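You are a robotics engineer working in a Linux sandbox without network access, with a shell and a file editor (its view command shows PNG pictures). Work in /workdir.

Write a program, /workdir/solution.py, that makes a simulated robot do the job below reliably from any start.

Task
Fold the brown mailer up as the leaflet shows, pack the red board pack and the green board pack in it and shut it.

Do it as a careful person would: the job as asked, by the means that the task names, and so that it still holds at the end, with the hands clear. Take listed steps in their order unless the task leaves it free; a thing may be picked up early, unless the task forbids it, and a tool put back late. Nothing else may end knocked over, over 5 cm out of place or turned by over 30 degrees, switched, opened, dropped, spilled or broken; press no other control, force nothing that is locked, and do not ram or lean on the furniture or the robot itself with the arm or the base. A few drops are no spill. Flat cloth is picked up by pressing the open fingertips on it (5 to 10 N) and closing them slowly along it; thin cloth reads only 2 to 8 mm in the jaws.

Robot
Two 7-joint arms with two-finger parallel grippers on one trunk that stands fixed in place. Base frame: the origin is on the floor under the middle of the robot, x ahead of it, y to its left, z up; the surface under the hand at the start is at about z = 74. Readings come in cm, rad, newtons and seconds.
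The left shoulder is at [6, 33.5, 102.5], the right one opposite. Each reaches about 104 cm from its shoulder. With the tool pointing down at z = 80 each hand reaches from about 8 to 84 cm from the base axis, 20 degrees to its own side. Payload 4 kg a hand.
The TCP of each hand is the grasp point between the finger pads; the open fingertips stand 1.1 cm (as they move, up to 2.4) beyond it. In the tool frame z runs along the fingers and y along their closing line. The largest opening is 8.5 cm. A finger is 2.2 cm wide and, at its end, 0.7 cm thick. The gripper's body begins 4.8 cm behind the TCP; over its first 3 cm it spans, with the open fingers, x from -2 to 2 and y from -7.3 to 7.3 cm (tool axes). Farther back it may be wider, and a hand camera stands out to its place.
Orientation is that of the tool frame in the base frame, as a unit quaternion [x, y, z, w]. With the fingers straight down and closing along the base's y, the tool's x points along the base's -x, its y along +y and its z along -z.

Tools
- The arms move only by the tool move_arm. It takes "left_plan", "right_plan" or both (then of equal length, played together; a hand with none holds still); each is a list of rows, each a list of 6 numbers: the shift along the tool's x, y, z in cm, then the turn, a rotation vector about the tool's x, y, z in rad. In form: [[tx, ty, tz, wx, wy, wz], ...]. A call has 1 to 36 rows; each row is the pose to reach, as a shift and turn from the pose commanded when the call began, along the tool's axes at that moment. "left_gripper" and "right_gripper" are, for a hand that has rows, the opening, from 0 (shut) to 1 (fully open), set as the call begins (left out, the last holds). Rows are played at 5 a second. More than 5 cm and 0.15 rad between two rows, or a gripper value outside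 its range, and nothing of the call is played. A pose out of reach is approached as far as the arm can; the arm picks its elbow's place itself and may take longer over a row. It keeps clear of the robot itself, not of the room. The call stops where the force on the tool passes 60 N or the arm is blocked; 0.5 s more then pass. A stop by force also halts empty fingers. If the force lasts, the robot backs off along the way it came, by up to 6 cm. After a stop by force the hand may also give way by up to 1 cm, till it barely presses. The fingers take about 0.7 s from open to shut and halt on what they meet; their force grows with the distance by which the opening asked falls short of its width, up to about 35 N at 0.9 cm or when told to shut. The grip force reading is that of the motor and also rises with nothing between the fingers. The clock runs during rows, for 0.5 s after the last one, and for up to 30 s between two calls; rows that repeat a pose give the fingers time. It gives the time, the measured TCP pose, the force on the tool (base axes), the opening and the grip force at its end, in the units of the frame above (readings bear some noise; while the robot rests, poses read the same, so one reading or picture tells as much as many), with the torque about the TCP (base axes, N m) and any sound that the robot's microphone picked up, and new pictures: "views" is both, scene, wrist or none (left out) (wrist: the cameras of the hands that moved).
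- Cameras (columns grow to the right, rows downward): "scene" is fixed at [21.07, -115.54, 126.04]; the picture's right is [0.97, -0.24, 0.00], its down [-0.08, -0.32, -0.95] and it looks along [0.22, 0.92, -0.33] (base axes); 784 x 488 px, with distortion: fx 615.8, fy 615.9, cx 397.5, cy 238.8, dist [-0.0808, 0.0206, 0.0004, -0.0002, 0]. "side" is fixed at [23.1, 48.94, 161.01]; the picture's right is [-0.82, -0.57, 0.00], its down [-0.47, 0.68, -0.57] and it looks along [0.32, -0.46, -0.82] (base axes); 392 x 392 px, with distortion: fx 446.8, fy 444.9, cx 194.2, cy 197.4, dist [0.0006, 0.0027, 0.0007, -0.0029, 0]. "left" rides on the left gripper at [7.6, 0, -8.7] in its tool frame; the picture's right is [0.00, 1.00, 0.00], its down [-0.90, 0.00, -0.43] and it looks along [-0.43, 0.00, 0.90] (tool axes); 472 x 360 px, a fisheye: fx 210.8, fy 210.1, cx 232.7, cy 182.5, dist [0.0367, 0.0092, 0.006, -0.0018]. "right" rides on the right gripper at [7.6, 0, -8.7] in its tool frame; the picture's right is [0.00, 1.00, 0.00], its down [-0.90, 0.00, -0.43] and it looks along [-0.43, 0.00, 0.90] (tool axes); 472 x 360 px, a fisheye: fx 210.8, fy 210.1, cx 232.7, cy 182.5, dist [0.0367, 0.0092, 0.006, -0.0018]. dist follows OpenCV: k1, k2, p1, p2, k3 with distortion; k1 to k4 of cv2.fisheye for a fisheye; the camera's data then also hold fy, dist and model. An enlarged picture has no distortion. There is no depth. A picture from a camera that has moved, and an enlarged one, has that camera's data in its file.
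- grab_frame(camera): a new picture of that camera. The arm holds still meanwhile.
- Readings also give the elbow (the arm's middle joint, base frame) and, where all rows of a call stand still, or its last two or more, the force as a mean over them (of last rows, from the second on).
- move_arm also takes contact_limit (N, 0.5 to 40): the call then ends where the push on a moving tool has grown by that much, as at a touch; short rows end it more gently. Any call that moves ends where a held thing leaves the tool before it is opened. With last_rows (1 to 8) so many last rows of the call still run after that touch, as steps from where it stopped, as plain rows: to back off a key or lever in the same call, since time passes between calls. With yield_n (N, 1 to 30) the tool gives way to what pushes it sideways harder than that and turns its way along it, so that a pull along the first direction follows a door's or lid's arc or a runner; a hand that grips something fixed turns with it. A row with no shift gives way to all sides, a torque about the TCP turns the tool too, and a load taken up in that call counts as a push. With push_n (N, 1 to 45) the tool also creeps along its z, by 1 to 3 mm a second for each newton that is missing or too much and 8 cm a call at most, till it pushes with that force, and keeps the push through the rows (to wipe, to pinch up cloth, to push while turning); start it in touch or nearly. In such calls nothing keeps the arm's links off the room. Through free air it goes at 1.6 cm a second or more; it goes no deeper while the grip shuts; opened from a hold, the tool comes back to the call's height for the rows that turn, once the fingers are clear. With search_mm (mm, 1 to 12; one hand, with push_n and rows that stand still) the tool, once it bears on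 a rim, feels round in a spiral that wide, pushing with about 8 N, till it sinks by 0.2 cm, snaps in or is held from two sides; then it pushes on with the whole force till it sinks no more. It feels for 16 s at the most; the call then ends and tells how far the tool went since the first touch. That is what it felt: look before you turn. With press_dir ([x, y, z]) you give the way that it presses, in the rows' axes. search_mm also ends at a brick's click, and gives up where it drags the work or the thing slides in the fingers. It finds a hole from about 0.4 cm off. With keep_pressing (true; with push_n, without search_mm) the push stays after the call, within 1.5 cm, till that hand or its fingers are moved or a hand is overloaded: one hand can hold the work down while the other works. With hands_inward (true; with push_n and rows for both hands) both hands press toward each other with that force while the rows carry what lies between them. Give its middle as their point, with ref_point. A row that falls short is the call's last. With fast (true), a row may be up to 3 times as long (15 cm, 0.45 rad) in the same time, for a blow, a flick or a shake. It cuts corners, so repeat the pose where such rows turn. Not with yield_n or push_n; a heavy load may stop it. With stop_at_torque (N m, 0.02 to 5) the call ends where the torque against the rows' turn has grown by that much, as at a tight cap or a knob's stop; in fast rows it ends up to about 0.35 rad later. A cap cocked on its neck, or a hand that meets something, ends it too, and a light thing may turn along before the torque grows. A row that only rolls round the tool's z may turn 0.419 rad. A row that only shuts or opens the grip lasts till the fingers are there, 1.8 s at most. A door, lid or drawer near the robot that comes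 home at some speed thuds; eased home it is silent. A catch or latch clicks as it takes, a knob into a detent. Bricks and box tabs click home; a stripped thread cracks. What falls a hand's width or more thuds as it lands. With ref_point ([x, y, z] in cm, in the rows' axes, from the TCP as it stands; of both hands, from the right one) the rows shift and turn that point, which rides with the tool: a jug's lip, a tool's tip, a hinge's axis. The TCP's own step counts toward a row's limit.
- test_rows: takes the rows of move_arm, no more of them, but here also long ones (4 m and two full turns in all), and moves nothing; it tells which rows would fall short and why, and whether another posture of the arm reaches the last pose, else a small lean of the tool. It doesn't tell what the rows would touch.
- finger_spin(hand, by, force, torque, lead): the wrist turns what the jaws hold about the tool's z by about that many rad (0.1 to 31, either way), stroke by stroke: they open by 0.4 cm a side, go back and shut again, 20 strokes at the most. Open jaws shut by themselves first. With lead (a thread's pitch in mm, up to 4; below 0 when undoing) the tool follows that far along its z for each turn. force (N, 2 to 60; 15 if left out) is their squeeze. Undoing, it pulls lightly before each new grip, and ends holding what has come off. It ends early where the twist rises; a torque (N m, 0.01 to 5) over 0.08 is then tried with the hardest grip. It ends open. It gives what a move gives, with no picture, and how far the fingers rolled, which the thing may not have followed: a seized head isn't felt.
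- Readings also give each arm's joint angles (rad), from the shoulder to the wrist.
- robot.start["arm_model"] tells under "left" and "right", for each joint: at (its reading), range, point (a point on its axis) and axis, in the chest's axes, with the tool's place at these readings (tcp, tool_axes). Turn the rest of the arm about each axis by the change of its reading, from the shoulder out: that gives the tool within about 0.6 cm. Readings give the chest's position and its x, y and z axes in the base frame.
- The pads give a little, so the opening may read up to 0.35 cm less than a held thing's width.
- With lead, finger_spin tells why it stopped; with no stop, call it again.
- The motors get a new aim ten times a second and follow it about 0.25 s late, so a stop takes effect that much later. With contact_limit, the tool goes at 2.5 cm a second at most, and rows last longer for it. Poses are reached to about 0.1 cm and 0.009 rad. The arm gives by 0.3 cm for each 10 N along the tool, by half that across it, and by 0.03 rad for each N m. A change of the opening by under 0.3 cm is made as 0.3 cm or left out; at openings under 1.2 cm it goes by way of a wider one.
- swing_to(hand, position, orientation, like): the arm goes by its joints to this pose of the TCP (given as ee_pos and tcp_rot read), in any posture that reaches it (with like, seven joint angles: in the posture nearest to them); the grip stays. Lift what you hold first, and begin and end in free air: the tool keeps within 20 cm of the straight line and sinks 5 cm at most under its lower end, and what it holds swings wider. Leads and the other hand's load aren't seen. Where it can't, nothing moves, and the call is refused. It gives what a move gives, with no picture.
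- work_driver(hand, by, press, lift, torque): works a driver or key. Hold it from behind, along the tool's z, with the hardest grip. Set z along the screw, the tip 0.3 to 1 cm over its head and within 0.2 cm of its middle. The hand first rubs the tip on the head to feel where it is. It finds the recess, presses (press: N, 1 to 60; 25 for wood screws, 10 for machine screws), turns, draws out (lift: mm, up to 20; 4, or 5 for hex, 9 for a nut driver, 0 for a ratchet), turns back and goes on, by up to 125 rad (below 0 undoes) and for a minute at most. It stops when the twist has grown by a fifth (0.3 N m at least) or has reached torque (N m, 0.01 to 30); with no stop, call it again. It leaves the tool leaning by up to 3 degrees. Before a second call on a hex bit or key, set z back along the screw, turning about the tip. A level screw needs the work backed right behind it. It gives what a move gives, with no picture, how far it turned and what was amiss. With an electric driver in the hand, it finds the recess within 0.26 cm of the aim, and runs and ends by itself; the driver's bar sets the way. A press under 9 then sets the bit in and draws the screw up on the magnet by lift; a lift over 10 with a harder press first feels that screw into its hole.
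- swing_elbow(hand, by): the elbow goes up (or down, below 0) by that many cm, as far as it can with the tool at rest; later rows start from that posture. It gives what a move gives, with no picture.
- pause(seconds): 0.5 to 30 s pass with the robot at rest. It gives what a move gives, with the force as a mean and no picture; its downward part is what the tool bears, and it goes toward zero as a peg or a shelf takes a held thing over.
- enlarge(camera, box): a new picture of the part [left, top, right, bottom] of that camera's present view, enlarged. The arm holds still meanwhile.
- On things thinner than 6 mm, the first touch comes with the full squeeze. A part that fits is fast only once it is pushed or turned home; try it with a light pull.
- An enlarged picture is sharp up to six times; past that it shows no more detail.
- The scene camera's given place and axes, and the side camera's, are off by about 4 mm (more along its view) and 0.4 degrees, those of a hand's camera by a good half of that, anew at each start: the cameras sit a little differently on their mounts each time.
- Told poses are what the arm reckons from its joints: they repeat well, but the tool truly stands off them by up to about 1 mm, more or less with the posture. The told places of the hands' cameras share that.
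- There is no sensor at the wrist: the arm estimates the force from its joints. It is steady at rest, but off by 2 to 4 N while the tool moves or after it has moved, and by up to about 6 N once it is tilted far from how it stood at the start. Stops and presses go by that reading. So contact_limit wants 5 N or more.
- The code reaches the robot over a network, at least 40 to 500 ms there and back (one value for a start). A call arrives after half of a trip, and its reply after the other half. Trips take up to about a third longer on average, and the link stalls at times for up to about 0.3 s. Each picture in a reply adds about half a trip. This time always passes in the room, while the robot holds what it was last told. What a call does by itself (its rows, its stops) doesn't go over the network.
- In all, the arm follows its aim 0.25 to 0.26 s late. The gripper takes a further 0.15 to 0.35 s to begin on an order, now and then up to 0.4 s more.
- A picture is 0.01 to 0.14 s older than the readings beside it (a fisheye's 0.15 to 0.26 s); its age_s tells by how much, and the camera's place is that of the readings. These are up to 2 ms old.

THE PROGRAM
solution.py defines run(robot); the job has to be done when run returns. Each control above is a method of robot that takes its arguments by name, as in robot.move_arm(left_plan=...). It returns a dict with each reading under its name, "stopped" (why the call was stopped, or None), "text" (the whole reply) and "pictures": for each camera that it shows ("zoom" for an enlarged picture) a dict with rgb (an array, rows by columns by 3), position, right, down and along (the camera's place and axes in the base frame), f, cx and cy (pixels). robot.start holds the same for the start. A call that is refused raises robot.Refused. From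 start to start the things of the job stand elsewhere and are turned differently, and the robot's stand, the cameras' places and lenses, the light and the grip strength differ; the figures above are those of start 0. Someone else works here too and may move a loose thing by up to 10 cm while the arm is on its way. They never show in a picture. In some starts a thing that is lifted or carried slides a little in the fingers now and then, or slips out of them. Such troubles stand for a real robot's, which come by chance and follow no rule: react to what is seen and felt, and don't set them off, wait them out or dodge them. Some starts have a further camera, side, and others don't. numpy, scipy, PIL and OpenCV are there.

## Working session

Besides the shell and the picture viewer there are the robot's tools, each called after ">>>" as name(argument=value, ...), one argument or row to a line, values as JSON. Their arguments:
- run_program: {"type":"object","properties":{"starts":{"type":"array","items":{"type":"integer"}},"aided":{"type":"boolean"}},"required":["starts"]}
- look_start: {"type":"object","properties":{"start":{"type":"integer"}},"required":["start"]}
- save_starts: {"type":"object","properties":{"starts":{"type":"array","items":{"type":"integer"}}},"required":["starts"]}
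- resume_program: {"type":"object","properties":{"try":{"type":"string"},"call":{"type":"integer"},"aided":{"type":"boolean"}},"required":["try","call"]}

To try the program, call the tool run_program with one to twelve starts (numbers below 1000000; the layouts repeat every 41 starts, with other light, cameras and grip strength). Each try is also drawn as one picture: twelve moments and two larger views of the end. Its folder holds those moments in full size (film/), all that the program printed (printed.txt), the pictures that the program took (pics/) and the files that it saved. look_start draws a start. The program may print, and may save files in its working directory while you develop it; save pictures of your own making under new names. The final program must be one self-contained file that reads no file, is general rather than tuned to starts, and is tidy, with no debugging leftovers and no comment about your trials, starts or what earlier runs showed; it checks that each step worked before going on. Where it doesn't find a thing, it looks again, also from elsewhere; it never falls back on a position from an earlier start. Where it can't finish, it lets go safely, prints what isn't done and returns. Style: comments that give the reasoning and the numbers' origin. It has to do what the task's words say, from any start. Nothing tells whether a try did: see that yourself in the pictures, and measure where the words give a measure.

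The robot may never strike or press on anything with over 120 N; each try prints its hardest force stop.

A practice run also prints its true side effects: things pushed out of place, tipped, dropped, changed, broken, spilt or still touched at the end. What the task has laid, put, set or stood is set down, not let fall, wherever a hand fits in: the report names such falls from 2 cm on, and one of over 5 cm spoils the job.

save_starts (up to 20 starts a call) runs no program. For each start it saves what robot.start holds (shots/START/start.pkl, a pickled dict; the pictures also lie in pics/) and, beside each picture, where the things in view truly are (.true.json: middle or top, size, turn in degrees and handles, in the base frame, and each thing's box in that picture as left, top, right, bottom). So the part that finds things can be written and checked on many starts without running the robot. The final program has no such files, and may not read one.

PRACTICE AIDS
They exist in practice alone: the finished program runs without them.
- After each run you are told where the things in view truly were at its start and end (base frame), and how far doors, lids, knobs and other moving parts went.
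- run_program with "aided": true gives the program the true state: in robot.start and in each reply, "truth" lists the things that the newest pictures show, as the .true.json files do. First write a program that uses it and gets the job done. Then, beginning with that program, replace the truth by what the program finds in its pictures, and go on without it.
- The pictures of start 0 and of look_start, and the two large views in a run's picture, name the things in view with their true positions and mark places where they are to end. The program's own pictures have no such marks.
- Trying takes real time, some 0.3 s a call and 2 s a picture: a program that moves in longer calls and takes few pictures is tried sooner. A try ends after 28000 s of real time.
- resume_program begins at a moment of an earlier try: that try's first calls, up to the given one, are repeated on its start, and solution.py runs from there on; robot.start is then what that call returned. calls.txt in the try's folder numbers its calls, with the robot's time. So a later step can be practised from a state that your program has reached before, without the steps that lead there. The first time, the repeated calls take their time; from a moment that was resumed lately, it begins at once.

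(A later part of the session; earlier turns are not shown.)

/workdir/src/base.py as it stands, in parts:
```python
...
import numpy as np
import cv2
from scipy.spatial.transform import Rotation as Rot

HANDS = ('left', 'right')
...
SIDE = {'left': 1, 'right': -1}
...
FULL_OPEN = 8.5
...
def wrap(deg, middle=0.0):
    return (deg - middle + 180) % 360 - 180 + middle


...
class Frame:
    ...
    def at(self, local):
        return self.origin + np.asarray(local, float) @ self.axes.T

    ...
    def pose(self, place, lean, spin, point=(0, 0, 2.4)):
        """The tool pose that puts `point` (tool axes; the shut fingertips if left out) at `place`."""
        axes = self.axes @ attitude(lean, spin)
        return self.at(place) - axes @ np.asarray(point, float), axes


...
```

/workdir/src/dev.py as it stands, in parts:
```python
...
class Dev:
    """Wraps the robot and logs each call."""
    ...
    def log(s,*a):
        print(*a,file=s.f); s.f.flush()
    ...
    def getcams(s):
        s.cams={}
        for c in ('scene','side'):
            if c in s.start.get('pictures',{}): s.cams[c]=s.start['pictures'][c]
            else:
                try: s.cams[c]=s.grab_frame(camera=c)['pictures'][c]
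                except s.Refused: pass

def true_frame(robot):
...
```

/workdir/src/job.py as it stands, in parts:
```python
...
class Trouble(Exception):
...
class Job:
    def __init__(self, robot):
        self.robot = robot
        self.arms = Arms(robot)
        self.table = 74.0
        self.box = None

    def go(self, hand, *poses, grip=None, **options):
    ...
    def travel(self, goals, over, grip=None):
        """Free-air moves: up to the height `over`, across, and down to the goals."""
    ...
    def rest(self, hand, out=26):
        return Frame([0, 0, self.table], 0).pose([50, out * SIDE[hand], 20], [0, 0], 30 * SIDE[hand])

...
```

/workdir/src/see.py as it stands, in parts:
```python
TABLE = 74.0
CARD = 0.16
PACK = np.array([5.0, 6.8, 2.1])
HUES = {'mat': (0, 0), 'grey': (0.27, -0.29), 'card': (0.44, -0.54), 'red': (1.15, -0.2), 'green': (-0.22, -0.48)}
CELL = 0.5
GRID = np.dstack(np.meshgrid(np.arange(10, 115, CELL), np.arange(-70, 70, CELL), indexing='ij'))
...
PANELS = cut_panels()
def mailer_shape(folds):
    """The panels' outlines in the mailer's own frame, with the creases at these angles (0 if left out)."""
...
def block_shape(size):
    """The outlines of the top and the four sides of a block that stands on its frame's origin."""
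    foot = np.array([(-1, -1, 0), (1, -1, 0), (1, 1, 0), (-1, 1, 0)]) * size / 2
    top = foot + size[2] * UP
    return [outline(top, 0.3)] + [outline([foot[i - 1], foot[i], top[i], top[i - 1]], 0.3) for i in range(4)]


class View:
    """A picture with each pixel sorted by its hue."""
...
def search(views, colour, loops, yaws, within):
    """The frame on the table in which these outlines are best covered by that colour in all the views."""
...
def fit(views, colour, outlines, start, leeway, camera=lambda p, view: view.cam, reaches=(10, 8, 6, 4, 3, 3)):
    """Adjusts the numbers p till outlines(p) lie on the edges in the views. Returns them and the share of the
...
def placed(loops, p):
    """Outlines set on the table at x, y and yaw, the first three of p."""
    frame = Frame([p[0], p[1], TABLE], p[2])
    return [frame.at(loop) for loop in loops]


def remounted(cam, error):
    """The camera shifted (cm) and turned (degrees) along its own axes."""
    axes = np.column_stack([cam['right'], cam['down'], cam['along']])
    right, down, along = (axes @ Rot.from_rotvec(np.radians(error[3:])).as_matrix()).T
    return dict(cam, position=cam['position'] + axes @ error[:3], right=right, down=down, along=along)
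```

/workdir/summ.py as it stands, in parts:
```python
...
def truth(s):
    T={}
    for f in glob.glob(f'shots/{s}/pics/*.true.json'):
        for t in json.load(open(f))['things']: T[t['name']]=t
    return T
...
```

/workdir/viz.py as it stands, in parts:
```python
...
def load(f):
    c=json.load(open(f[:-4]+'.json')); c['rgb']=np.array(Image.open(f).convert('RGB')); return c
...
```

```bash
cd /workdir && cat >> src/see.py <<'E'


class Bench:
    """What the pictures have shown of the table and the things on it."""

    def __init__(self, robot):
        self.robot = robot
        self.mounts = {hand: np.zeros(6) for hand in HANDS}
        self.box, self.folds, self.packs = None, dict.fromkeys(PANELS, 0.0), {}
        self.free = self.heights = self.edge = self.foot = None

    def view(self, hand):
        return View(hand, remounted(self.robot.grab_frame(camera=hand)['pictures'][hand], self.mounts[hand]))

    def calibrate(self, views):
        flat = mailer_shape({})
        rough = search(views, 'card', flat, range(0, 360, 4), True)

        def camera(p, view):
            return remounted(view.cam, p[3:].reshape(2, 6)[HANDS.index(view.name)])

        p, quality = fit(views, 'card', lambda p: placed(flat, p), [*rough.origin[:2], rough.yaw] + [0] * 12,
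                         [2, 2, 10] + [0.25] * 12, camera)
        self.robot.log('calibrate', p.round(2).tolist(), quality)
        if quality < 0.75:
            return False
        self.box = Frame([p[0], p[1], TABLE], p[2])
        self.mounts = {hand: self.mounts[hand] + error for hand, error in zip(HANDS, p[3:].reshape(2, 6))}
        return True

    def map_table(self, views):
        points = np.dstack([GRID, np.full(GRID.shape[:2], TABLE)])
        blank = footprint([self.box.at(loop) for loop in mailer_shape({})])
        bare = np.sum([view.at('mat', points) > 0 for view in views], axis=0)
        mat = cv2.morphologyEx((bare > 0).astype(np.uint8), cv2.MORPH_OPEN, np.ones((5, 5)))
        parts = cv2.connectedComponents(cv2.morphologyEx(mat | blank, cv2.MORPH_CLOSE, np.ones((5, 5))))[1]
        self.free = ndimage.binary_fill_holes(parts == np.median(parts[blank > 0]))
        near = np.where(self.free & (mat > 0), GRID[..., 0], np.inf).min(axis=0)
        far = np.where(self.free, GRID[..., 0], -np.inf).max(axis=0)
        spanned = ndimage.binary_erosion(far - near > 30, iterations=4)
        self.edge, self.foot = np.percentile(near[spanned], 40), np.percentile(far[spanned], 5)
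        behind = np.where(spanned, GRID[..., 0] - far, 0)
        off = ndimage.distance_transform_edt(~self.free) * CELL
        self.heights = np.clip(1.4 * np.maximum(behind, off), 0, np.where(spanned, 27, 10)) * (GRID[..., 0] > self.edge + 3)

    def room(self, balls):
        """How far the balls stay from what stands round the mat."""
        cells, heights = GRID[::3, ::3], self.heights[::3, ::3]
        cells, heights = cells[heights > 0], heights[heights > 0]
        level = np.linalg.norm(balls[:, None, :2] - cells, axis=2)
        return (np.hypot(level, np.maximum(balls[:, 2:3] - TABLE - heights, 0)) - balls[:, 3:]).min()

    def find_pack(self, views, colour):
        block = block_shape(PACK)
        rough = search(views, colour, block, range(0, 180, 15), ndimage.binary_dilation(self.free, iterations=6))
        p, quality = max((fit(views, colour, lambda p: placed(block, p), [*rough.origin[:2], rough.yaw + off], [2, 2, 15])
                          for off in (0, 45, 90, 135)), key=lambda found: found[1])
        self.robot.log('pack', colour, p.round(2).tolist(), round(quality, 2))
        if quality > 0.55:
            self.packs[colour] = Frame([p[0], p[1], TABLE], p[2])
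        return quality > 0.55
E
python3 - <<'E'
s=open('/workdir/src/see.py').read()
s=s.replace('''def remounted(cam, error):''','''def footprint(loops):
    """The cells of GRID under these outlines."""
    mask = np.zeros(GRID.shape[:2], np.uint8)
    for loop in loops:
        cv2.fillPoly(mask, [np.round((loop[:, :2] - GRID[0, 0]) / CELL).astype(np.int32)[:, ::-1]], 1)
    return mask


def remounted(cam, error):''')
open('/workdir/src/see.py','w').write(s)
s=open('/workdir/src/base.py').read()
s=s.replace("import cv2\n","import cv2\nfrom scipy import ndimage\n")
open('/workdir/src/base.py','w').write(s)
s=open('/workdir/src/job.py').read()
s=s.replace("CARD = 0.16\n","FLOOR = Frame([0, 0, TABLE], 0)\n")
s=s.replace("""        self.table = 74.0
        self.box = None
""","""        self.table = TABLE
        self.bench = Bench(robot)

    @property
    def box(self):
        return self.bench.box

    def survey(self):
        views = []
        for x, spin in ((42, -180), (56, 0), (48, 80)):
            self.travel({h: FLOOR.pose([x, 21 * SIDE[h], 28], [0, 0], spin * SIDE[h]) for h in HANDS}, 27,
                        grip=dict.fromkeys(HANDS, FULL_OPEN))
            views += [self.bench.view(h) for h in HANDS]
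        if not self.bench.calibrate(views):
            raise Trouble('the blank is not found')
        self.bench.map_table(views)
        for colour in ('red', 'green'):
            self.bench.find_pack(views, colour)
""")
open('/workdir/src/job.py','w').write(s)
E
cat > mk.sh <<'E'
cd /workdir; cat src/base.py src/see.py src/job.py src/dev.py src/exp.py > solution.py; python3 -c "import solution"
E
cat > src/exp.py <<'E'
def run(robot):
    robot=Dev(robot)
    J=Job(robot); B=J.bench
    def where(tag):
        robot.log('TRUE',tag,robot.last['time_s'],[(robot.truth[k]['centre'][:2],robot.truth[k]['yaw']) for k in ('brown mailer','red board pack','green board pack') if k in robot.truth])
    where('start')
    try:
        J.survey(); where('surveyed'); T=true_frame(robot)
        robot.log('ERR',(B.box.origin-T.origin).round(2),round(wrap(B.box.yaw-T.yaw),2),'edge',B.edge,'foot',B.foot)
        np.savez('maps.npz',free=B.free,heights=B.heights)
        for hand,c in (('left','red'),('right','green')):
            p=B.packs[c].origin
            J.travel({hand:FLOOR.pose([p[0],p[1],5],[-20 if p[0]>66 else -3,0],-150*SIDE[hand])},8)
            B.find_pack([B.view(hand)],c); where(c)
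            J.travel({hand:J.rest(hand)},9)
        p=B.box.origin
        J.travel({'left':FLOOR.pose([p[0]-5,p[1]+3,1.5],[-10,10],50)},8,grip={'left':0}); B.view('left'); where('blank')
    except Trouble as e: robot.log('TROUBLE',e)
E
sh mk.sh
```

```text
(no output)
```

>>> run_program(
  starts=[1,2,6,12,16,18],
  aided=true,
)

```text
start 1: the program ran to its end; ended at 55 s after 24 calls; force stops 0; side effects: none; picture: runs/039_start1/film.png
truly, at the start (base frame, cm): brown mailer middle [64.9, -6.5, 74.1], turned 79.0 degrees; red board pack middle [77.1, 14.2, 75.0], turned -142.0 degrees; brown mailer inside top [64.5, -6.4, 74.2], turned 79.0 degrees; green board pack middle [62.4, -39.3, 75.0], turned 122.0 degrees; brown mailer right lid wing middle [51.0, 6.2, 74.1], turned to 0.0 degrees (shut 90.0, open 0.0); brown mailer right back ear middle [59.4, 5.8, 74.1], turned to 0.0 degrees (shut 90.0, open 0.0); brown mailer right inner wall middle [68.1, 9.5, 74.1], turned to 0.0 degrees (shut 90.0, open 0.0); brown mailer right wall top middle [67.6, 7.0, 74.1], turned to 0.0 degrees (shut 90.0, open 0.0); brown mailer right outer wall middle [67.0, 4.5, 74.1], turned to -0.0 degrees (shut 90.0, open 0.0); brown mailer lid middle [49.4, -3.4, 74.1], turned to -0.0 degrees (shut 90.0, open 0.0); brown mailer tuck flap middle [42.0, -1.9, 74.1], turned to -0.0 degrees (shut 90.0, open 0.0); brown mailer back wall middle [57.0, -4.9, 74.1], turned to -0.0 degrees (shut 90.0, open 0.0); brown mailer left back ear middle [55.0, -15.8, 74.1], turned to 0.0 degrees (shut 90.0, open 0.0); brown mailer left lid wing middle [47.2, -12.9, 74.1], turned to 0.0 degrees (shut 90.0, open 0.0); brown mailer left inner wall middle [61.7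, -22.5, 74.1], turned to 0.0 degrees (shut 90.0, open 0.0); brown mailer left wall top middle [62.1, -20.0, 74.1], turned to 0.0 degrees (shut 90.0, open 0.0)
truly, at the end (base frame, cm): brown mailer middle [64.9, -6.5, 74.1], turned 79.0 degrees; red board pack middle [77.1, 14.2, 75.0], turned -142.0 degrees; brown mailer inside top [64.5, -6.4, 74.2], turned 79.0 degrees; green board pack middle [62.4, -39.3, 75.0], turned 122.0 degrees; brown mailer back wall middle [57.0, -4.9, 74.1], turned to -0.0 degrees (shut 90.0, open 0.0); brown mailer right back ear middle [59.4, 5.8, 74.1], turned to 0.0 degrees (shut 90.0, open 0.0); brown mailer lid middle [49.4, -3.4, 74.1], turned to -0.0 degrees (shut 90.0, open 0.0); brown mailer right outer wall middle [67.0, 4.5, 74.1], turned to -0.0 degrees (shut 90.0, open 0.0); brown mailer right lid wing middle [51.0, 6.2, 74.1], turned to 0.0 degrees (shut 90.0, open 0.0); brown mailer right wall top middle [67.6, 7.0, 74.1], turned to 0.0 degrees (shut 90.0, open 0.0); brown mailer left back ear middle [55.0, -15.8, 74.1], turned to 0.0 degrees (shut 90.0, open 0.0); brown mailer front wall middle [72.6, -8.1, 74.1], turned to 0.0 degrees (shut 90.0, open 0.0); brown mailer left outer wall middle [62.7, -17.5, 74.1], turned to -0.0 degrees (shut 90.0, open 0.0); brown mailer right inner wall middle [68.1, 9.5, 74.1], turned to 0.0 degrees (shut 90.0, open 0.0); brown mailer left lid wing middle [47.2, -12.9, 74.1], turned to 0.0 degrees (shut 90.0, open 0.0); brown mailer right front ear middle [74.7, 2.8, 74.1], turned to -0.0 degrees (shut 90.0, open 0.0)
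truly, parts that move: brown mailer right lid wing turns from 90 (shut) to 0 (open) degrees: 0 at the start, 0 to 0 on the way, 0 at the end; brown mailer right back ear turns from 90 (shut) to 0 (open) degrees: 0 at the start, 0 to 0 on the way, 0 at the end; brown mailer right inner wall turns from 90 (shut) to 0 (open) degrees: 0 at the start, 0 to 0 on the way, 0 at the end; brown mailer right wall top turns from 90 (shut) to 0 (open) degrees: 0 at the start, 0 to 0 on the way, 0 at the end; brown mailer right outer wall turns from 90 (shut) to 0 (open) degrees: -0 at the start, -0 to -0 on the way, -0 at the end; brown mailer lid turns from 90 (shut) to 0 (open) degrees: -0 at the start, -0 to -0 on the way, -0 at the end; brown mailer tuck flap turns from 90 (shut) to 0 (open) degrees: -0 at the start, -0 to -0 on the way, -0 at the end; brown mailer back wall turns from 90 (shut) to 0 (open) degrees: -0 at the start, -0 to -0 on the way, -0 at the end

start 2: the program ran to its end; ended at 5 s after 4 calls; force stops 0; side effects: none; picture: runs/039_start2/film.png
truly, at the start (base frame, cm): brown mailer middle [44.7, 13.1, 74.1], turned 21.0 degrees; red board pack middle [55.1, 44.5, 75.0], turned -110.0 degrees; brown mailer inside top [44.5, 13.4, 74.2], turned 21.0 degrees; green board pack middle [52.7, -15.8, 75.0], turned 47.0 degrees; brown mailer left front ear middle [37.2, 1.9, 74.1], turned to -0.0 degrees (shut 90.0, open 0.0); brown mailer left outer wall middle [34.2, 9.1, 74.1], turned to -0.0 degrees (shut 90.0, open 0.0); brown mailer left wall top middle [31.8, 8.2, 74.1], turned to 0.0 degrees (shut 90.0, open 0.0); brown mailer left inner wall middle [29.4, 7.3, 74.1], turned to 0.0 degrees (shut 90.0, open 0.0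); brown mailer front wall middle [47.5, 5.7, 74.1], turned to 0.0 degrees (shut 90.0, open 0.0); brown mailer left back ear middle [31.6, 16.4, 74.1], turned to 0.0 degrees (shut 90.0, open 0.0); brown mailer right lid wing middle [48.1, 31.5, 74.1], turned to 0.0 degrees (shut 90.0, open 0.0); brown mailer tuck flap middle [36.5, 34.9, 74.1], turned to -0.0 degrees (shut 90.0, open 0.0); brown mailer lid middle [39.1, 27.8, 74.1], turned to -0.0 degrees (shut 90.0, open 0.0); brown mailer back wall middle [41.9, 20.5, 74.1], turned to -0.0 degrees (shut 90.0, open 0.0); brown mailer right front ear middle [57.8, 9.7, 74.1], turned to -0.0 degrees (shut 90.0, open 0.0); brown mailer right back ear middle [52.2, 24.2, 74.1], turned to 0.0 degrees (shut 90.0, open 0.0)
truly, at the end (base frame, cm): brown mailer middle [44.7, 13.1, 74.1], turned 21.0 degrees; red board pack middle [55.1, 44.5, 75.0], turned -110.0 degrees; brown mailer inside top [44.5, 13.4, 74.2], turned 21.0 degrees; green board pack middle [52.7, -15.8, 75.0], turned 47.0 degrees; brown mailer back wall middle [41.9, 20.5, 74.1], turned to -0.0 degrees (shut 90.0, open 0.0); brown mailer right back ear middle [52.2, 24.2, 74.1], turned to 0.0 degrees (shut 90.0, open 0.0); brown mailer lid middle [39.1, 27.8, 74.1], turned to -0.0 degrees (shut 90.0, open 0.0); brown mailer right outer wall middle [55.2, 17.0, 74.1], turned to -0.0 degrees (shut 90.0, open 0.0); brown mailer right lid wing middle [48.1, 31.5, 74.1], turned to 0.0 degrees (shut 90.0, open 0.0); brown mailer right wall top middle [57.6, 17.9, 74.1], turned to 0.0 degrees (shut 90.0, open 0.0); brown mailer left back ear middle [31.6, 16.4, 74.1], turned to 0.0 degrees (shut 90.0, open 0.0); brown mailer right inner wall middle [60.0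, 18.8, 74.1], turned to 0.0 degrees (shut 90.0, open 0.0); brown mailer front wall middle [47.5, 5.7, 74.1], turned to 0.0 degrees (shut 90.0, open 0.0); brown mailer left lid wing middle [29.9, 24.6, 74.1], turned to 0.0 degrees (shut 90.0, open 0.0); brown mailer left outer wall middle [34.2, 9.1, 74.1], turned to -0.0 degrees (shut 90.0, open 0.0); brown mailer tuck flap middle [36.5, 34.9, 74.1], turned to -0.0 degrees (shut 90.0, open 0.0)
truly, parts that move: brown mailer left front ear turns from 90 (shut) to 0 (open) degrees: -0 at the start, -0 to -0 on the way, -0 at the end; brown mailer left outer wall turns from 90 (shut) to 0 (open) degrees: -0 at the start, -0 to -0 on the way, -0 at the end; brown mailer left wall top turns from 90 (shut) to 0 (open) degrees: 0 at the start, 0 to 0 on the way, 0 at the end; brown mailer left inner wall turns from 90 (shut) to 0 (open) degrees: 0 at the start, 0 to 0 on the way, 0 at the end; brown mailer front wall turns from 90 (shut) to 0 (open) degrees: 0 at the start, 0 to 0 on the way, 0 at the end; brown mailer left back ear turns from 90 (shut) to 0 (open) degrees: 0 at the start, 0 to 0 on the way, 0 at the end; brown mailer right lid wing turns from 90 (shut) to 0 (open) degrees: 0 at the start, 0 to 0 on the way, 0 at the end; brown mailer tuck flap turns from 90 (shut) to 0 (open) degrees: -0 at the start, -0 to -0 on the way, -0 at the end

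start 6: the program ran to its end; ended at 47 s after 24 calls; force stops 0; side effects: none; picture: runs/039_start6/film.png
truly, at the start (base frame, cm): brown mailer middle [58.7, 3.6, 74.1], turned -169.0 degrees; red board pack middle [64.1, 26.3, 75.0], turned -66.0 degrees; brown mailer inside top [58.8, 3.2, 74.2], turned -169.0 degrees; green board pack middle [66.8, -28.7, 75.0], turned -40.0 degrees; brown mailer right lid wing middle [52.2, -14.0, 74.1], turned to 0.0 degrees (shut 90.0, open 0.0); brown mailer front wall middle [57.2, 11.3, 74.1], turned to 0.0 degrees (shut 90.0, open 0.0); brown mailer right front ear middle [46.4, 9.1, 74.1], turned to -0.0 degrees (shut 90.0, open 0.0); brown mailer tuck flap middle [63.1, -19.3, 74.1], turned to -0.0 degrees (shut 90.0, open 0.0); brown mailer lid middle [61.7, -11.9, 74.1], turned to -0.0 degrees (shut 90.0, open 0.0); brown mailer right back ear middle [49.4, -6.2, 74.1], turned to 0.0 degrees (shut 90.0, open 0.0); brown mailer right outer wall middle [47.7, 1.4, 74.1], turned to -0.0 degrees (shut 90.0, open 0.0); brown mailer left front ear middle [68.0, 13.3, 74.1], turned to -0.0 degrees (shut 90.0, open 0.0); brown mailer right wall top middle [45.2, 0.9, 74.1], turned to -0.0 degrees (shut 90.0, open 0.0); brown mailer right inner wall middle [42.7, 0.5, 74.1], turned to -0.0 degrees (shut 90.0, open 0.0); brown mailer back wall middle [60.2, -4.2, 74.1], turned to -0.0 degrees (shut 90.0, open 0.0); brown mailer left outer wall middle [69.7, 5.7, 74.1], turned to -0.0 degrees (shut 90.0, open 0.0)
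truly, at the end (base frame, cm): brown mailer middle [58.7, 3.6, 74.1], turned -169.0 degrees; red board pack middle [64.1, 26.3, 75.0], turned -66.0 degrees; brown mailer inside top [58.8, 3.2, 74.2], turned -169.0 degrees; green board pack middle [66.8, -28.7, 75.0], turned -40.0 degrees; brown mailer front wall middle [57.2, 11.3, 74.1], turned to 0.0 degrees (shut 90.0, open 0.0); brown mailer right front ear middle [46.4, 9.1, 74.1], turned to -0.0 degrees (shut 90.0, open 0.0); brown mailer right outer wall middle [47.7, 1.4, 74.1], turned to -0.0 degrees (shut 90.0, open 0.0); brown mailer right wall top middle [45.2, 0.9, 74.1], turned to -0.0 degrees (shut 90.0, open 0.0); brown mailer right inner wall middle [42.7, 0.5, 74.1], turned to -0.0 degrees (shut 90.0, open 0.0); brown mailer back wall middle [60.2, -4.2, 74.1], turned to -0.0 degrees (shut 90.0, open 0.0); brown mailer right back ear middle [49.4, -6.2, 74.1], turned to 0.0 degrees (shut 90.0, open 0.0); brown mailer left front ear middle [68.0, 13.3, 74.1], turned to -0.0 degrees (shut 90.0, open 0.0); brown mailer left outer wall middle [69.7, 5.7, 74.1], turned to -0.0 degrees (shut 90.0, open 0.0); brown mailer left wall top middle [72.2, 6.2, 74.1], turned to 0.0 degrees (shut 90.0, open 0.0); brown mailer left back ear middle [71.0, -2.0, 74.1], turned to 0.0 degrees (shut 90.0, open 0.0); brown mailer lid middle [61.7, -11.9, 74.1], turned to -0.0 degrees (shut 90.0, open 0.0)
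truly, parts that move: brown mailer right lid wing turns from 90 (shut) to 0 (open) degrees: 0 at the start, 0 to 0 on the way, 0 at the end; brown mailer front wall turns from 90 (shut) to 0 (open) degrees: 0 at the start, 0 to 0 on the way, 0 at the end; brown mailer right front ear turns from 90 (shut) to 0 (open) degrees: -0 at the start, -0 to -0 on the way, -0 at the end; brown mailer tuck flap turns from 90 (shut) to 0 (open) degrees: -0 at the start, -0 to -0 on the way, -0 at the end; brown mailer lid turns from 90 (shut) to 0 (open) degrees: -0 at the start, -0 to -0 on the way, -0 at the end; brown mailer right back ear turns from 90 (shut) to 0 (open) degrees: 0 at the start, 0 to 0 on the way, 0 at the end; brown mailer right outer wall turns from 90 (shut) to 0 (open) degrees: -0 at the start, -0 to -0 on the way, -0 at the end; brown mailer left front ear turns from 90 (shut) to 0 (open) degrees: -0 at the start, -0 to -0 on the way, -0 at the end

start 12: the program ran to its end; ended at 46 s after 24 calls; force stops 0; side effects: none; picture: runs/039_start12/film.png
truly, at the start (base frame, cm): brown mailer middle [60.6, -3.5, 74.1], turned -80.0 degrees; red board pack middle [61.6, 29.8, 75.0], turned -24.0 degrees; brown mailer inside top [61.0, -3.5, 74.2], turned -80.0 degrees; green board pack middle [69.3, -29.8, 75.0], turned 99.0 degrees; brown mailer left inner wall middle [57.9, 12.6, 74.1], turned to 0.0 degrees (shut 90.0, open 0.0); brown mailer left wall top middle [58.4, 10.1, 74.1], turned to 0.0 degrees (shut 90.0, open 0.0); brown mailer left front ear middle [51.1, 6.0, 74.1], turned to -0.0 degrees (shut 90.0, open 0.0); brown mailer left outer wall middle [58.8, 7.5, 74.1], turned to -0.0 degrees (shut 90.0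, open 0.0); brown mailer left back ear middle [66.5, 8.6, 74.1], turned to 0.0 degrees (shut 90.0, open 0.0); brown mailer right front ear middle [54.8, -15.7, 74.1], turned to -0.0 degrees (shut 90.0, open 0.0); brown mailer right inner wall middle [63.4, -19.6, 74.1], turned to 0.0 degrees (shut 90.0, open 0.0); brown mailer right wall top middle [62.9, -17.1, 74.1], turned to 0.0 degrees (shut 90.0, open 0.0); brown mailer front wall middle [52.8, -4.8, 74.1], turned to 0.0 degrees (shut 90.0, open 0.0); brown mailer right outer wall middle [62.5, -14.6, 74.1], turned to -0.0 degrees (shut 90.0, open 0.0); brown mailer left lid wing middle [74.9, 8.7, 74.1], turned to 0.0 degrees (shut 90.0, open 0.0); brown mailer back wall middle [68.5, -2.2, 74.1], turned to -0.0 degrees (shut 90.0, open 0.0)
truly, at the end (base frame, cm): brown mailer middle [60.6, -3.5, 74.1], turned -80.0 degrees; red board pack middle [61.6, 29.8, 75.0], turned -24.0 degrees; brown mailer inside top [61.0, -3.5, 74.2], turned -80.0 degrees; green board pack middle [69.3, -29.8, 75.0], turned 99.0 degrees; brown mailer front wall middle [52.8, -4.8, 74.1], turned to 0.0 degrees (shut 90.0, open 0.0); brown mailer left front ear middle [51.1, 6.0, 74.1], turned to -0.0 degrees (shut 90.0, open 0.0); brown mailer left outer wall middle [58.8, 7.5, 74.1], turned to -0.0 degrees (shut 90.0, open 0.0); brown mailer left wall top middle [58.4, 10.1, 74.1], turned to 0.0 degrees (shut 90.0, open 0.0); brown mailer left inner wall middle [57.9, 12.6, 74.1], turned to 0.0 degrees (shut 90.0, open 0.0); brown mailer back wall middle [68.5, -2.2, 74.1], turned to -0.0 degrees (shut 90.0, open 0.0); brown mailer left back ear middle [66.5, 8.6, 74.1], turned to 0.0 degrees (shut 90.0, open 0.0); brown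 mailer right front ear middle [54.8, -15.7, 74.1], turned to -0.0 degrees (shut 90.0, open 0.0); brown mailer right outer wall middle [62.5, -14.6, 74.1], turned to -0.0 degrees (shut 90.0, open 0.0); brown mailer right wall top middle [62.9, -17.1, 74.1], turned to 0.0 degrees (shut 90.0, open 0.0); brown mailer right back ear middle [70.2, -13.1, 74.1], turned to 0.0 degrees (shut 90.0, open 0.0); brown mailer lid middle [76.2, -0.9, 74.1], turned to -0.0 degrees (shut 90.0, open 0.0)
truly, parts that move: brown mailer left inner wall turns from 90 (shut) to 0 (open) degrees: 0 at the start, 0 to 0 on the way, 0 at the end; brown mailer left wall top turns from 90 (shut) to 0 (open) degrees: 0 at the start, 0 to 0 on the way, 0 at the end; brown mailer left front ear turns from 90 (shut) to 0 (open) degrees: -0 at the start, -0 to -0 on the way, -0 at the end; brown mailer left outer wall turns from 90 (shut) to 0 (open) degrees: -0 at the start, -0 to -0 on the way, -0 at the end; brown mailer left back ear turns from 90 (shut) to 0 (open) degrees: 0 at the start, 0 to 0 on the way, 0 at the end; brown mailer right front ear turns from 90 (shut) to 0 (open) degrees: -0 at the start, -0 to -0 on the way, -0 at the end; brown mailer right inner wall turns from 90 (shut) to 0 (open) degrees: 0 at the start, 0 to 0 on the way, 0 at the end; brown mailer right wall top turns from 90 (shut) to 0 (open) degrees: 0 at the start, 0 to 0 on the way, 0 at the end

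start 16: the program ran to its end; ended at 47 s after 24 calls; force stops 0; side effects: none; picture: runs/039_start16/film.png
truly, at the start (base frame, cm): brown mailer middle [56.7, 0.8, 74.1], turned 36.0 degrees; red board pack middle [51.3, 27.6, 75.0], turned -111.0 degrees; brown mailer inside top [56.5, 1.1, 74.2], turned 36.0 degrees; green board pack middle [77.8, -19.8, 75.0], turned -63.0 degrees; brown mailer tuck flap middle [43.2, 19.7, 74.1], turned to 0.0 degrees (shut 90.0, open 0.0); brown mailer right lid wing middle [55.3, 19.5, 74.1], turned to 0.0 degrees (shut 90.0, open 0.0); brown mailer lid middle [47.5, 13.6, 74.1], turned to -0.0 degrees (shut 90.0, open 0.0); brown mailer left front ear middle [52.3, -12.0, 74.1], turned to -0.0 degrees (shut 90.0, open 0.0); brown mailer left inner wall middle [43.5, -8.7, 74.1], turned to 0.0 degrees (shut 90.0, open 0.0); brown mailer left wall top middle [45.5, -7.2, 74.1], turned to 0.0 degrees (shut 90.0, open 0.0); brown mailer right back ear middle [61.2, 13.5, 74.1], turned to 0.0 degrees (shut 90.0, open 0.0); brown mailer left outer wall middle [47.6, -5.7, 74.1], turned to -0.0 degrees (shut 90.0, open 0.0); brown mailer back wall middle [52.1, 7.2, 74.1], turned to -0.0 degrees (shut 90.0, open 0.0); brown mailer left lid wing middle [39.5, 8.2, 74.1], turned to 0.0 degrees (shut 90.0, open 0.0); brown mailer front wall middle [61.4, -5.7, 74.1], turned to 0.0 degrees (shut 90.0, open 0.0); brown mailer left back ear middle [43.2, 0.7, 74.1], turned to 0.0 degrees (shut 90.0, open 0.0)
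truly, at the end (base frame, cm): brown mailer middle [56.7, 0.8, 74.1], turned 36.0 degrees; red board pack middle [51.3, 27.6, 75.0], turned -111.0 degrees; brown mailer inside top [56.5, 1.1, 74.2], turned 36.0 degrees; green board pack middle [77.8, -19.8, 75.0], turned -63.0 degrees; brown mailer back wall middle [52.1, 7.2, 74.1], turned to -0.0 degrees (shut 90.0, open 0.0); brown mailer left back ear middle [43.2, 0.7, 74.1], turned to 0.0 degrees (shut 90.0, open 0.0); brown mailer lid middle [47.5, 13.6, 74.1], turned to -0.0 degrees (shut 90.0, open 0.0); brown mailer left outer wall middle [47.6, -5.7, 74.1], turned to -0.0 degrees (shut 90.0, open 0.0); brown mailer left lid wing middle [39.5, 8.2, 74.1], turned to 0.0 degrees (shut 90.0, open 0.0); brown mailer left wall top middle [45.5, -7.2, 74.1], turned to 0.0 degrees (shut 90.0, open 0.0); brown mailer right back ear middle [61.2, 13.5, 74.1], turned to 0.0 degrees (shut 90.0, open 0.0); brown mailer front wall middle [61.4, -5.7, 74.1], turned to 0.0 degrees (shut 90.0, open 0.0); brown mailer right outer wall middle [65.8, 7.3, 74.1], turned to -0.0 degrees (shut 90.0, open 0.0); brown mailer left inner wall middle [43.5, -8.7, 74.1], turned to 0.0 degrees (shut 90.0, open 0.0); brown mailer right lid wing middle [55.3, 19.5, 74.1], turned to 0.0 degrees (shut 90.0, open 0.0); brown mailer left front ear middle [52.3, -12.0, 74.1], turned to -0.0 degrees (shut 90.0, open 0.0)
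truly, parts that move: brown mailer tuck flap turns from 90 (shut) to 0 (open) degrees: 0 at the start, 0 to 0 on the way, 0 at the end; brown mailer right lid wing turns from 90 (shut) to 0 (open) degrees: 0 at the start, 0 to 0 on the way, 0 at the end; brown mailer lid turns from 90 (shut) to 0 (open) degrees: -0 at the start, -0 to -0 on the way, -0 at the end; brown mailer left front ear turns from 90 (shut) to 0 (open) degrees: -0 at the start, -0 to -0 on the way, -0 at the end; brown mailer left inner wall turns from 90 (shut) to 0 (open) degrees: 0 at the start, 0 to 0 on the way, 0 at the end; brown mailer left wall top turns from 90 (shut) to 0 (open) degrees: 0 at the start, 0 to 0 on the way, 0 at the end; brown mailer right back ear turns from 90 (shut) to 0 (open) degrees: 0 at the start, 0 to 0 on the way, 0 at the end; brown mailer left outer wall turns from 90 (shut) to 0 (open) degrees: -0 at the start, -0 to -0 on the way, -0 at the end

start 18: the program ran to its end; ended at 53 s after 24 calls; force stops 0; side effects: none; picture: runs/039_start18/film.png
truly, at the start (base frame, cm): brown mailer middle [48.7, -4.5, 74.1], turned 59.0 degrees; red board pack middle [44.8, 27.5, 75.0], turned -95.0 degrees; brown mailer inside top [48.4, -4.2, 74.2], turned 59.0 degrees; green board pack middle [53.4, -22.8, 75.0], turned 98.0 degrees; brown mailer left front ear middle [49.8, -17.9, 74.1], turned to -0.0 degrees (shut 90.0, open 0.0); brown mailer left outer wall middle [43.0, -14.1, 74.1], turned to -0.0 degrees (shut 90.0, open 0.0); brown mailer left wall top middle [41.7, -16.3, 74.1], turned to 0.0 degrees (shut 90.0, open 0.0); brown mailer left inner wall middle [40.4, -18.5, 74.1], turned to 0.0 degrees (shut 90.0,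 open 0.0); brown mailer front wall middle [55.5, -8.5, 74.1], turned to 0.0 degrees (shut 90.0, open 0.0); brown mailer right inner wall middle [57.1, 9.6, 74.1], turned to 0.0 degrees (shut 90.0, open 0.0); brown mailer right back ear middle [47.7, 9.0, 74.1], turned to 0.0 degrees (shut 90.0, open 0.0); brown mailer right wall top middle [55.8, 7.4, 74.1], turned to 0.0 degrees (shut 90.0, open 0.0); brown mailer right outer wall middle [54.5, 5.2, 74.1], turned to -0.0 degrees (shut 90.0, open 0.0); brown mailer left back ear middle [36.4, -9.9, 74.1], turned to 0.0 degrees (shut 90.0, open 0.0); brown mailer right lid wing middle [39.9, 12.1, 74.1], turned to 0.0 degrees (shut 90.0, open 0.0); leaflet middle [76.0, 6.5, 87.3], turned -84.0 degrees
truly, at the end (base frame, cm): brown mailer middle [48.7, -4.5, 74.1], turned 59.0 degrees; red board pack middle [44.8, 27.5, 75.0], turned -95.0 degrees; brown mailer inside top [48.4, -4.2, 74.2], turned 59.0 degrees; green board pack middle [53.4, -22.8, 75.0], turned 98.0 degrees; brown mailer back wall middle [41.9, -0.4, 74.1], turned to -0.0 degrees (shut 90.0, open 0.0); brown mailer lid middle [35.2, 3.6, 74.1], turned to -0.0 degrees (shut 90.0, open 0.0); brown mailer right back ear middle [47.7, 9.0, 74.1], turned to 0.0 degrees (shut 90.0, open 0.0); brown mailer left back ear middle [36.4, -9.9, 74.1], turned to 0.0 degrees (shut 90.0, open 0.0); brown mailer right outer wall middle [54.5, 5.2, 74.1], turned to -0.0 degrees (shut 90.0, open 0.0); brown mailer left outer wall middle [43.0, -14.1, 74.1], turned to -0.0 degrees (shut 90.0, open 0.0); brown mailer right lid wing middle [39.9, 12.1, 74.1], turned to 0.0 degrees (shut 90.0, open 0.0); brown mailer left lid wing middle [30.0, -4.6, 74.1], turned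 to 0.0 degrees (shut 90.0, open 0.0); brown mailer front wall middle [55.5, -8.5, 74.1], turned to 0.0 degrees (shut 90.0, open 0.0); brown mailer right wall top middle [55.8, 7.4, 74.1], turned to 0.0 degrees (shut 90.0, open 0.0); brown mailer left wall top middle [41.7, -16.3, 74.1], turned to 0.0 degrees (shut 90.0, open 0.0); brown mailer tuck flap middle [28.7, 7.5, 74.1], turned to -0.0 degrees (shut 90.0, open 0.0)
truly, parts that move: brown mailer left front ear turns from 90 (shut) to 0 (open) degrees: -0 at the start, -0 to -0 on the way, -0 at the end; brown mailer left outer wall turns from 90 (shut) to 0 (open) degrees: -0 at the start, -0 to -0 on the way, -0 at the end; brown mailer left wall top turns from 90 (shut) to 0 (open) degrees: 0 at the start, 0 to 0 on the way, 0 at the end; brown mailer left inner wall turns from 90 (shut) to 0 (open) degrees: 0 at the start, 0 to 0 on the way, 0 at the end; brown mailer front wall turns from 90 (shut) to 0 (open) degrees: 0 at the start, 0 to 0 on the way, 0 at the end; brown mailer right inner wall turns from 90 (shut) to 0 (open) degrees: 0 at the start, 0 to 0 on the way, 0 at the end; brown mailer right back ear turns from 90 (shut) to 0 (open) degrees: 0 at the start, 0 to 0 on the way, 0 at the end; brown mailer right wall top turns from 90 (shut) to 0 (open) degrees: 0 at the start, 0 to 0 on the way, 0 at the end
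```

```bash
cd /workdir; for d in $(ls -d runs/* | tail -6); do echo $d; grep -E '^(TRUE|ERR|TROUBLE|pack|calib)' $d/log.txt | sed 's/, /,/g'; done
```

```text
runs/039_start1
TRUE start 0.0 [([64.9,-6.5],79.0),([77.1,14.2],-142.0),([62.4,-39.3],122.0)]
calibrate [64.86,-6.55,78.58,0.15,0.01,0.4,-0.0,-0.11,0.44,0.13,0.1,-0.11,-0.1,-0.1,0.01] 0.9054910242872228
pack red [77.3,14.28,39.3] 0.66
pack green [62.33,-39.16,121.51] 0.78
TRUE surveyed 14.8 [([64.9,-6.5],79.0),([77.1,14.2],-142.0),([62.4,-39.3],122.0)]
ERR [-0.02 -0.04  0.  ] -0.05 edge 44.0 foot 86.5
pack red [77.1,14.26,38.03] 0.89
TRUE red 25.8 [([64.9,-6.5],79.0),([77.1,14.2],-142.0),([62.4,-39.3],122.0)]
pack green [62.45,-39.28,121.75] 0.95
TRUE green 42.5 [([64.9,-6.5],79.0),([77.1,14.2],-142.0),([62.4,-39.3],122.0)]
TRUE blank 54.3 [([64.9,-6.5],79.0),([77.1,14.2],-142.0),([62.4,-39.3],122.0)]
runs/039_start12
TRUE start 0.0 [([60.6,-3.5],-80.0),([61.6,29.8],-24.0),([69.3,-29.8],99.0)]
calibrate [60.64,-3.54,279.46,0.06,-0.01,0.25,0.04,-0.04,0.0,0.09,-0.02,-0.04,0.19,-0.09,0.31] 0.8993325917686318
pack red [61.64,29.83,155.24] 0.74
pack green [69.15,-29.52,98.17] 0.8
TRUE surveyed 11.7 [([60.6,-3.5],-80.0),([61.6,29.8],-24.0),([69.3,-29.8],99.0)]
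ERR [ 0.   -0.02  0.  ] -0.15 edge 44.0 foot 86.5
pack red [61.6,29.79,155.83] 0.95
TRUE red 21.0 [([60.6,-3.5],-80.0),([61.6,29.8],-24.0),([69.3,-29.8],99.0)]
pack green [69.44,-29.7,98.06] 0.87
TRUE green 35.8 [([60.6,-3.5],-80.0),([61.6,29.8],-24.0),([69.3,-29.8],99.0)]
TRUE blank 46.2 [([60.6,-3.5],-80.0),([61.6,29.8],-24.0),([69.3,-29.8],99.0)]
runs/039_start16
TRUE start 0.0 [([56.7,0.8],36.0),([51.3,27.6],-111.0),([77.8,-19.8],-63.0)]
calibrate [56.7,0.81,35.89,-0.07,-0.1,-0.12,0.15,0.07,-0.17,0.01,-0.1,-0.16,0.12,-0.17,-0.06] 0.9012738853503185
pack red [51.23,27.39,68.34] 0.88
pack green [77.48,-19.6,297.34] 0.74
TRUE surveyed 12.0 [([56.7,0.8],36.0),([51.3,27.6],-111.0),([77.8,-19.8],-63.0)]
ERR [-0.04  0.04  0.  ] 0.17 edge 39.0 foot 83.925
pack red [51.23,27.65,69.06] 0.95
TRUE red 21.4 [([56.7,0.8],36.0),([51.3,27.6],-111.0),([77.8,-19.8],-63.0)]
pack green [77.9,-19.75,117.16] 0.94
TRUE green 36.2 [([56.7,0.8],36.0),([51.3,27.6],-111.0),([77.8,-19.8],-63.0)]
TRUE blank 46.4 [([56.7,0.8],36.0),([51.3,27.6],-111.0),([77.8,-19.8],-63.0)]
runs/039_start18
TRUE start 0.0 [([48.7,-4.5],59.0),([44.8,27.5],-95.0),([53.4,-22.8],98.0)]
calibrate [48.69,-4.39,59.21,0.03,0.29,0.3,-0.14,-0.17,0.06,0.09,-0.1,0.16,0.04,-0.08,0.11] 0.9030047443331576
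pack red [44.77,27.61,264.55] 0.75
pack green [53.33,-22.67,97.75] 0.88
TRUE surveyed 14.1 [([48.7,-4.5],59.0),([44.8,27.5],-95.0),([53.4,-22.8],98.0)]
ERR [-0.04  0.06  0.  ] 0.08 edge 23.5 foot 65.0
pack red [44.83,27.52,265.08] 0.94
TRUE red 24.8 [([48.7,-4.5],59.0),([44.8,27.5],-95.0),([53.4,-22.8],98.0)]
pack green [53.35,-22.69,97.18] 0.96
TRUE green 41.0 [([48.7,-4.5],59.0),([44.8,27.5],-95.0),([53.4,-22.8],98.0)]
TRUE blank 52.6 [([48.7,-4.5],59.0),([44.8,27.5],-95.0),([53.4,-22.8],98.0)]
runs/039_start2
TRUE start 0.0 [([44.7,13.1],21.0),([55.1,44.5],-110.0),([52.7,-15.8],47.0)]
TROUBLE short
runs/039_start6
TRUE start 0.0 [([58.7,3.6],-169.0),([64.1,26.3],-66.0),([66.8,-28.7],-40.0)]
calibrate [58.56,3.66,191.38,0.09,-0.1,0.42,-0.06,0.14,-0.28,0.3,0.05,0.19,0.11,0.08,-0.44] 0.9100106496272631
pack red [64.07,26.46,294.63] 0.8
pack green [67.03,-28.59,319.46] 0.7
TRUE surveyed 12.5 [([58.7,3.6],-169.0),([64.1,26.3],-66.0),([66.8,-28.7],-40.0)]
ERR [-0.13  0.06  0.  ] 0.24 edge 44.0 foot 84.0
pack red [63.96,26.46,114.35] 0.9
TRUE red 21.9 [([58.7,3.6],-169.0),([64.1,26.3],-66.0),([66.8,-28.7],-40.0)]
pack green [66.89,-28.72,319.49] 0.78
TRUE green 36.9 [([58.7,3.6],-169.0),([64.1,26.3],-66.0),([66.8,-28.7],-40.0)]
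TRUE blank 47.2 [([58.7,3.6],-169.0),([64.1,26.3],-66.0),([66.8,-28.7],-40.0)]
```

```bash
cd /workdir && cut -c1-900 runs/039_start2/log.txt | sed 's/|.*T-\?0//' | tail -4; python3 - <<'E'
import json,numpy as np,pickle
for s in (2,1,18):
  for l in list(open(f'/workdir/runs/039_start{s}/truth.jsonl'))[:12]:
    r=json.loads(l); q=r['r']
    if 'left_ee_pos' in q: print(s,r['n'],np.degrees(q['left_joint angles']).round().astype(int).tolist(),np.degrees(q['right_joint angles']).round().astype(int).tolist())
for s in range(20):
    q=pickle.load(open(f'/workdir/shots/{s}/start.pkl','rb')); print(s,np.degrees(q['left_joint angles']).round().astype(int).tolist(),np.degrees(q['right_joint angles']).round().astype(int).tolist())
E
```

```text
TRUE start 0.0 [([44.7, 13.1], 21.0), ([55.1, 44.5], -110.0), ([52.7, -15.8], 47.0)]
1 move  L[42.0,20.9,104.4] f[1,1,0] o8.53 R[42.0,-21.0,104.5] f[-1,1,1] o8.53  lbe0 rbe0 lo-0 lt0 ro-0 rt0 lw0 rw0
4 move  L[45.2,21.0,104.4] f[0,2,0] o8.53 R[45.6,-21.1,104.4] f[0,1,1] o8.53  lbe0 rbe0 lo-0 ro-0 rt0 ri0 lw0 rw0 left hand out of reach, approached as far as the arm can: row 7 (row 7: joint 6, 7 at its end (1 is at the shoulder); short by 0.4 cm and 0.087 rad)
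TROUBLE short
2 0 [24, 19, 56, 90, -16, 80, -147] [42, 20, -3, 88, 1, 72, 135]
2 1 [73, 20, 75, 97, -19, 78, -175] [21, 10, 3, 95, -1, 74, 162]
2 4 [61, 63, 122, 92, -58, 117, -175] [25, 15, 10, 89, -3, 76, 119]
1 0 [5, 32, -32, 73, 17, 79, 144] [-42, 37, -84, 90, 37, 86, 136]
1 1 [-10, 14, -36, 94, 8, 75, 153] [-34, 33, -85, 94, 33, 84, 127]
1 4 [6, 22, -13, 80, 5, 79, 51] [-14, 28, -48, 79, 21, 81, 37]
1 5 [14, 29, 2, 68, -1, 83, -12] [-3, 32, -29, 68, 15, 84, -24]
1 8 [28, 18, 18, 86, -5, 77, -91] [7, 18, -12, 85, 4, 77, -100]
1 11 [13, 35, -6, 78, 8, 58, 10] [7, 19, -12, 85, 4, 77, -100]
18 0 [2, 30, -33, 73, 16, 81, 145] [-12, 32, -50, 82, 25, 77, 142]
18 1 [-11, 14, -36, 94, 8, 75, 153] [-24, 18, -56, 94, 15, 76, 146]
18 4 [6, 22, -14, 80, 5, 79, 51] [-2, 24, -27, 79, 11, 80, 46]
18 5 [14, 29, 1, 69, -1, 83, -13] [8, 29, -10, 68, 5, 83, -17]
18 8 [28, 18, 17, 85, -5, 77, -91] [20, 18, 6, 85, -2, 77, -94]
18 11 [9, 19, -4, 103, 2, 57, 17] [20, 18, 6, 85, -2, 77, -94]
0 [3, 22, -37, 85, 13, 78, 139] [-21, 34, -57, 90, 29, 72, 140]
1 [5, 32, -32, 73, 17, 79, 144] [-42, 37, -84, 90, 37, 86, 136]
2 [24, 19, 56, 90, -16, 80, -147] [42, 20, -3, 88, 1, 72, 135]
3 [27, 26, 50, 92, -21, 72, -153] [45, 18, 1, 80, 0, 82, 136]
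4 [-7, 27, -36, 83, 16, 75, 149] [-36, 32, -76, 82, 31, 89, 142]
5 [-1, 12, -28, 89, 6, 81, 153] [-25, 32, -62, 87, 29, 78, 141]
6 [-6, 27, -37, 78, 16, 80, 149] [-23, 32, -63, 82, 29, 83, 141]
7 [-33, 49, -77, 80, 47, 87, 139] [35, 16, -8, 85, 2, 79, 136]
8 [29, 32, 68, 93, -30, 76, -137] [7, 33, -32, 70, 17, 81, 143]
9 [-3, 28, -35, 79, 16, 77, 148] [-24, 28, -53, 89, 23, 75, 148]
10 [-20, 27, -50, 88, 21, 74, 148] [-36, 35, -79, 86, 35, 87, 138]
11 [-4, 20, -42, 85, 13, 80, 141] [-27, 30, -62, 86, 27, 80, 143]
12 [-8, 27, -35, 88, 16, 70, 150] [-34, 35, -77, 85, 34, 87, 138]
13 [17, 28, 39, 88, -18, 70, -155] [-10, 25, 32, 80, -13, 79, -138]
14 [133, -48, 81, 96, 48, 93, 126] [7, 34, -33, 70, 18, 80, 141]
15 [20, 24, -20, 76, 8, 82, 140] [-30, 40, -61, 80, 34, 80, 149]
16 [-13, 25, -36, 92, 15, 68, 154] [-15, 31, -49, 87, 24, 73, 143]
17 [-2, 17, -36, 83, 10, 83, 146] [-44, 37, -86, 91, 37, 87, 137]
18 [2, 30, -33, 73, 16, 81, 145] [-12, 32, -50, 82, 25, 77, 142]
19 [-42, 6, 4, 98, 0, 76, -135] [-26, 33, -65, 83, 30, 83, 140]
```

```bash
cd /workdir && python3 - <<'E'
import json,numpy as np,pickle
for d in ('013','025','035','038'):
  L=[json.loads(l) for l in open(f'/workdir/runs/{d}_start0/truth.jsonl')]
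  L=[r for r in L if 'left_ee_pos' in r['r']]
  tags=[]
  for r in L:
    if not tags or tags[-1][0]!=r['tag']: tags.append((r['tag'],[]))
    tags[-1][1].append(r['r'])
  for t,R in tags:
    out=[]
    for h in ('left','right'):
        J=np.degrees([q[h+'_joint angles'] for q in R]).round().astype(int)
        out.append(' '.join(f'{a}..{b}' for a,b in zip(J.min(0),J.max(0))))
    print(d,t,' | '.join(out))
E
```

```text
013  3..3 22..22 -37..-37 85..85 13..13 78..78 139..139 | -21..-21 34..34 -57..-57 90..90 29..29 72..72 140..140
013 turn_blan -3..34 23..53 -17..20 90..94 -64..-6 34..65 -65..44 | -51..77 25..76 -68..38 12..117 -18..58 28..104 -99..130
013 front_wal 19..40 23..43 -10..15 94..119 -39..-7 -14..64 -94..-32 | 34..44 25..60 23..37 62..94 -23..-16 53..66 -23..-14
013 back_wall 85..93 27..49 -5..-2 119..125 54..73 40..42 -72..-56 | 17..22 38..50 25..30 106..108 -74..-60 57..61 -39..-31
025  20..20 23..23 16..16 94..94 -7..-7 64..64 -33..-33 | 35..35 25..25 38..38 94..94 -17..-17 66..66 -23..-23
025 front_ 19..39 23..43 -10..14 93..120 -39..-6 -14..64 -94..-33 | 35..45 25..60 23..38 62..94 -23..-17 51..66 -22..-15
025 back_w 10..94 19..56 -22..10 93..123 -1..97 29..64 -82..-5 | 15..34 25..50 24..37 95..108 -74..-17 57..66 -39..-23
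025 ears -14..18 23..57 -20..12 83..102 -32..-1 35..66 -38..21 | 3..38 26..56 10..43 85..103 -58..-19 49..78 -20..41
025 side_w -30..43 23..62 -33..22 78..107 -44..4 25..64 -88..43 | 27..38 26..52 15..43 89..94 -47..-19 54..67 -21..17
035  10..10 23..23 2..2 93..93 -1..-1 64..64 -38..-38 | 34..34 25..25 37..37 95..95 -17..-17 66..66 -23..-23
035 ears -47..28 23..66 -61..14 62..141 -35..-1 -24..79 -84..38 | -21..37 25..63 -14..36 65..144 -126..-16 31..80 -67..126
035 side_w -24..46 23..62 -27..26 67..105 -52..5 30..77 -86..46 | -13..53 25..60 -4..44 70..107 -64..-11 36..76 -77..59
035 pack 12..44 24..50 5..29 81..118 -16..-6 26..65 -27..34 | 14..51 26..51 7..50 85..124 -31..-10 22..68 -20..85
038  27..27 24..24 26..26 94..94 -11..-11 65..65 -28..-28 | 39..39 27..27 44..44 95..95 -20..-20 67..67 -20..-20
038 pack 16..40 24..54 7..29 72..110 -17..-2 37..68 -27..27 | 25..46 27..55 14..47 76..121 -32..-1 26..70 -20..69
038 hold_w 29..29 24..24 29..29 94..94 -13..-13 65..65 -27..-27 | 37..37 54..58 29..31 69..71 -30..-29 74..79 -5..-5
038 wing 27..59 24..42 8..38 76..110 -35..-6 50..74 -103..2 | 37..41 27..58 29..47 69..95 -30..-21 67..79 -19..-4
038 hold_w 30..31 54..57 12..13 66..67 -17..-16 72..77 -15..-14 | 41..41 27..27 47..47 95..95 -21..-21 67..67 -19..-19
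038 wing 30..30 57..57 12..12 67..67 -17..-17 72..72 -14..-14 | 45..68 32..42 26..59 79..112 -47..-17 57..76 -91..11
038 tuck_f 28..30 24..57 12..27 65..94 -17..-12 65..78 -28..-14 | 8..43 19..67 4..52 50..116 -71..-25 53..109 -15..132
038 close 15..115 23..57 8..72 60..124 -20..-3 14..79 -142..-28 | 33..43 29..49 41..52 95..102 -71..-25 64..69 -49..-15
```

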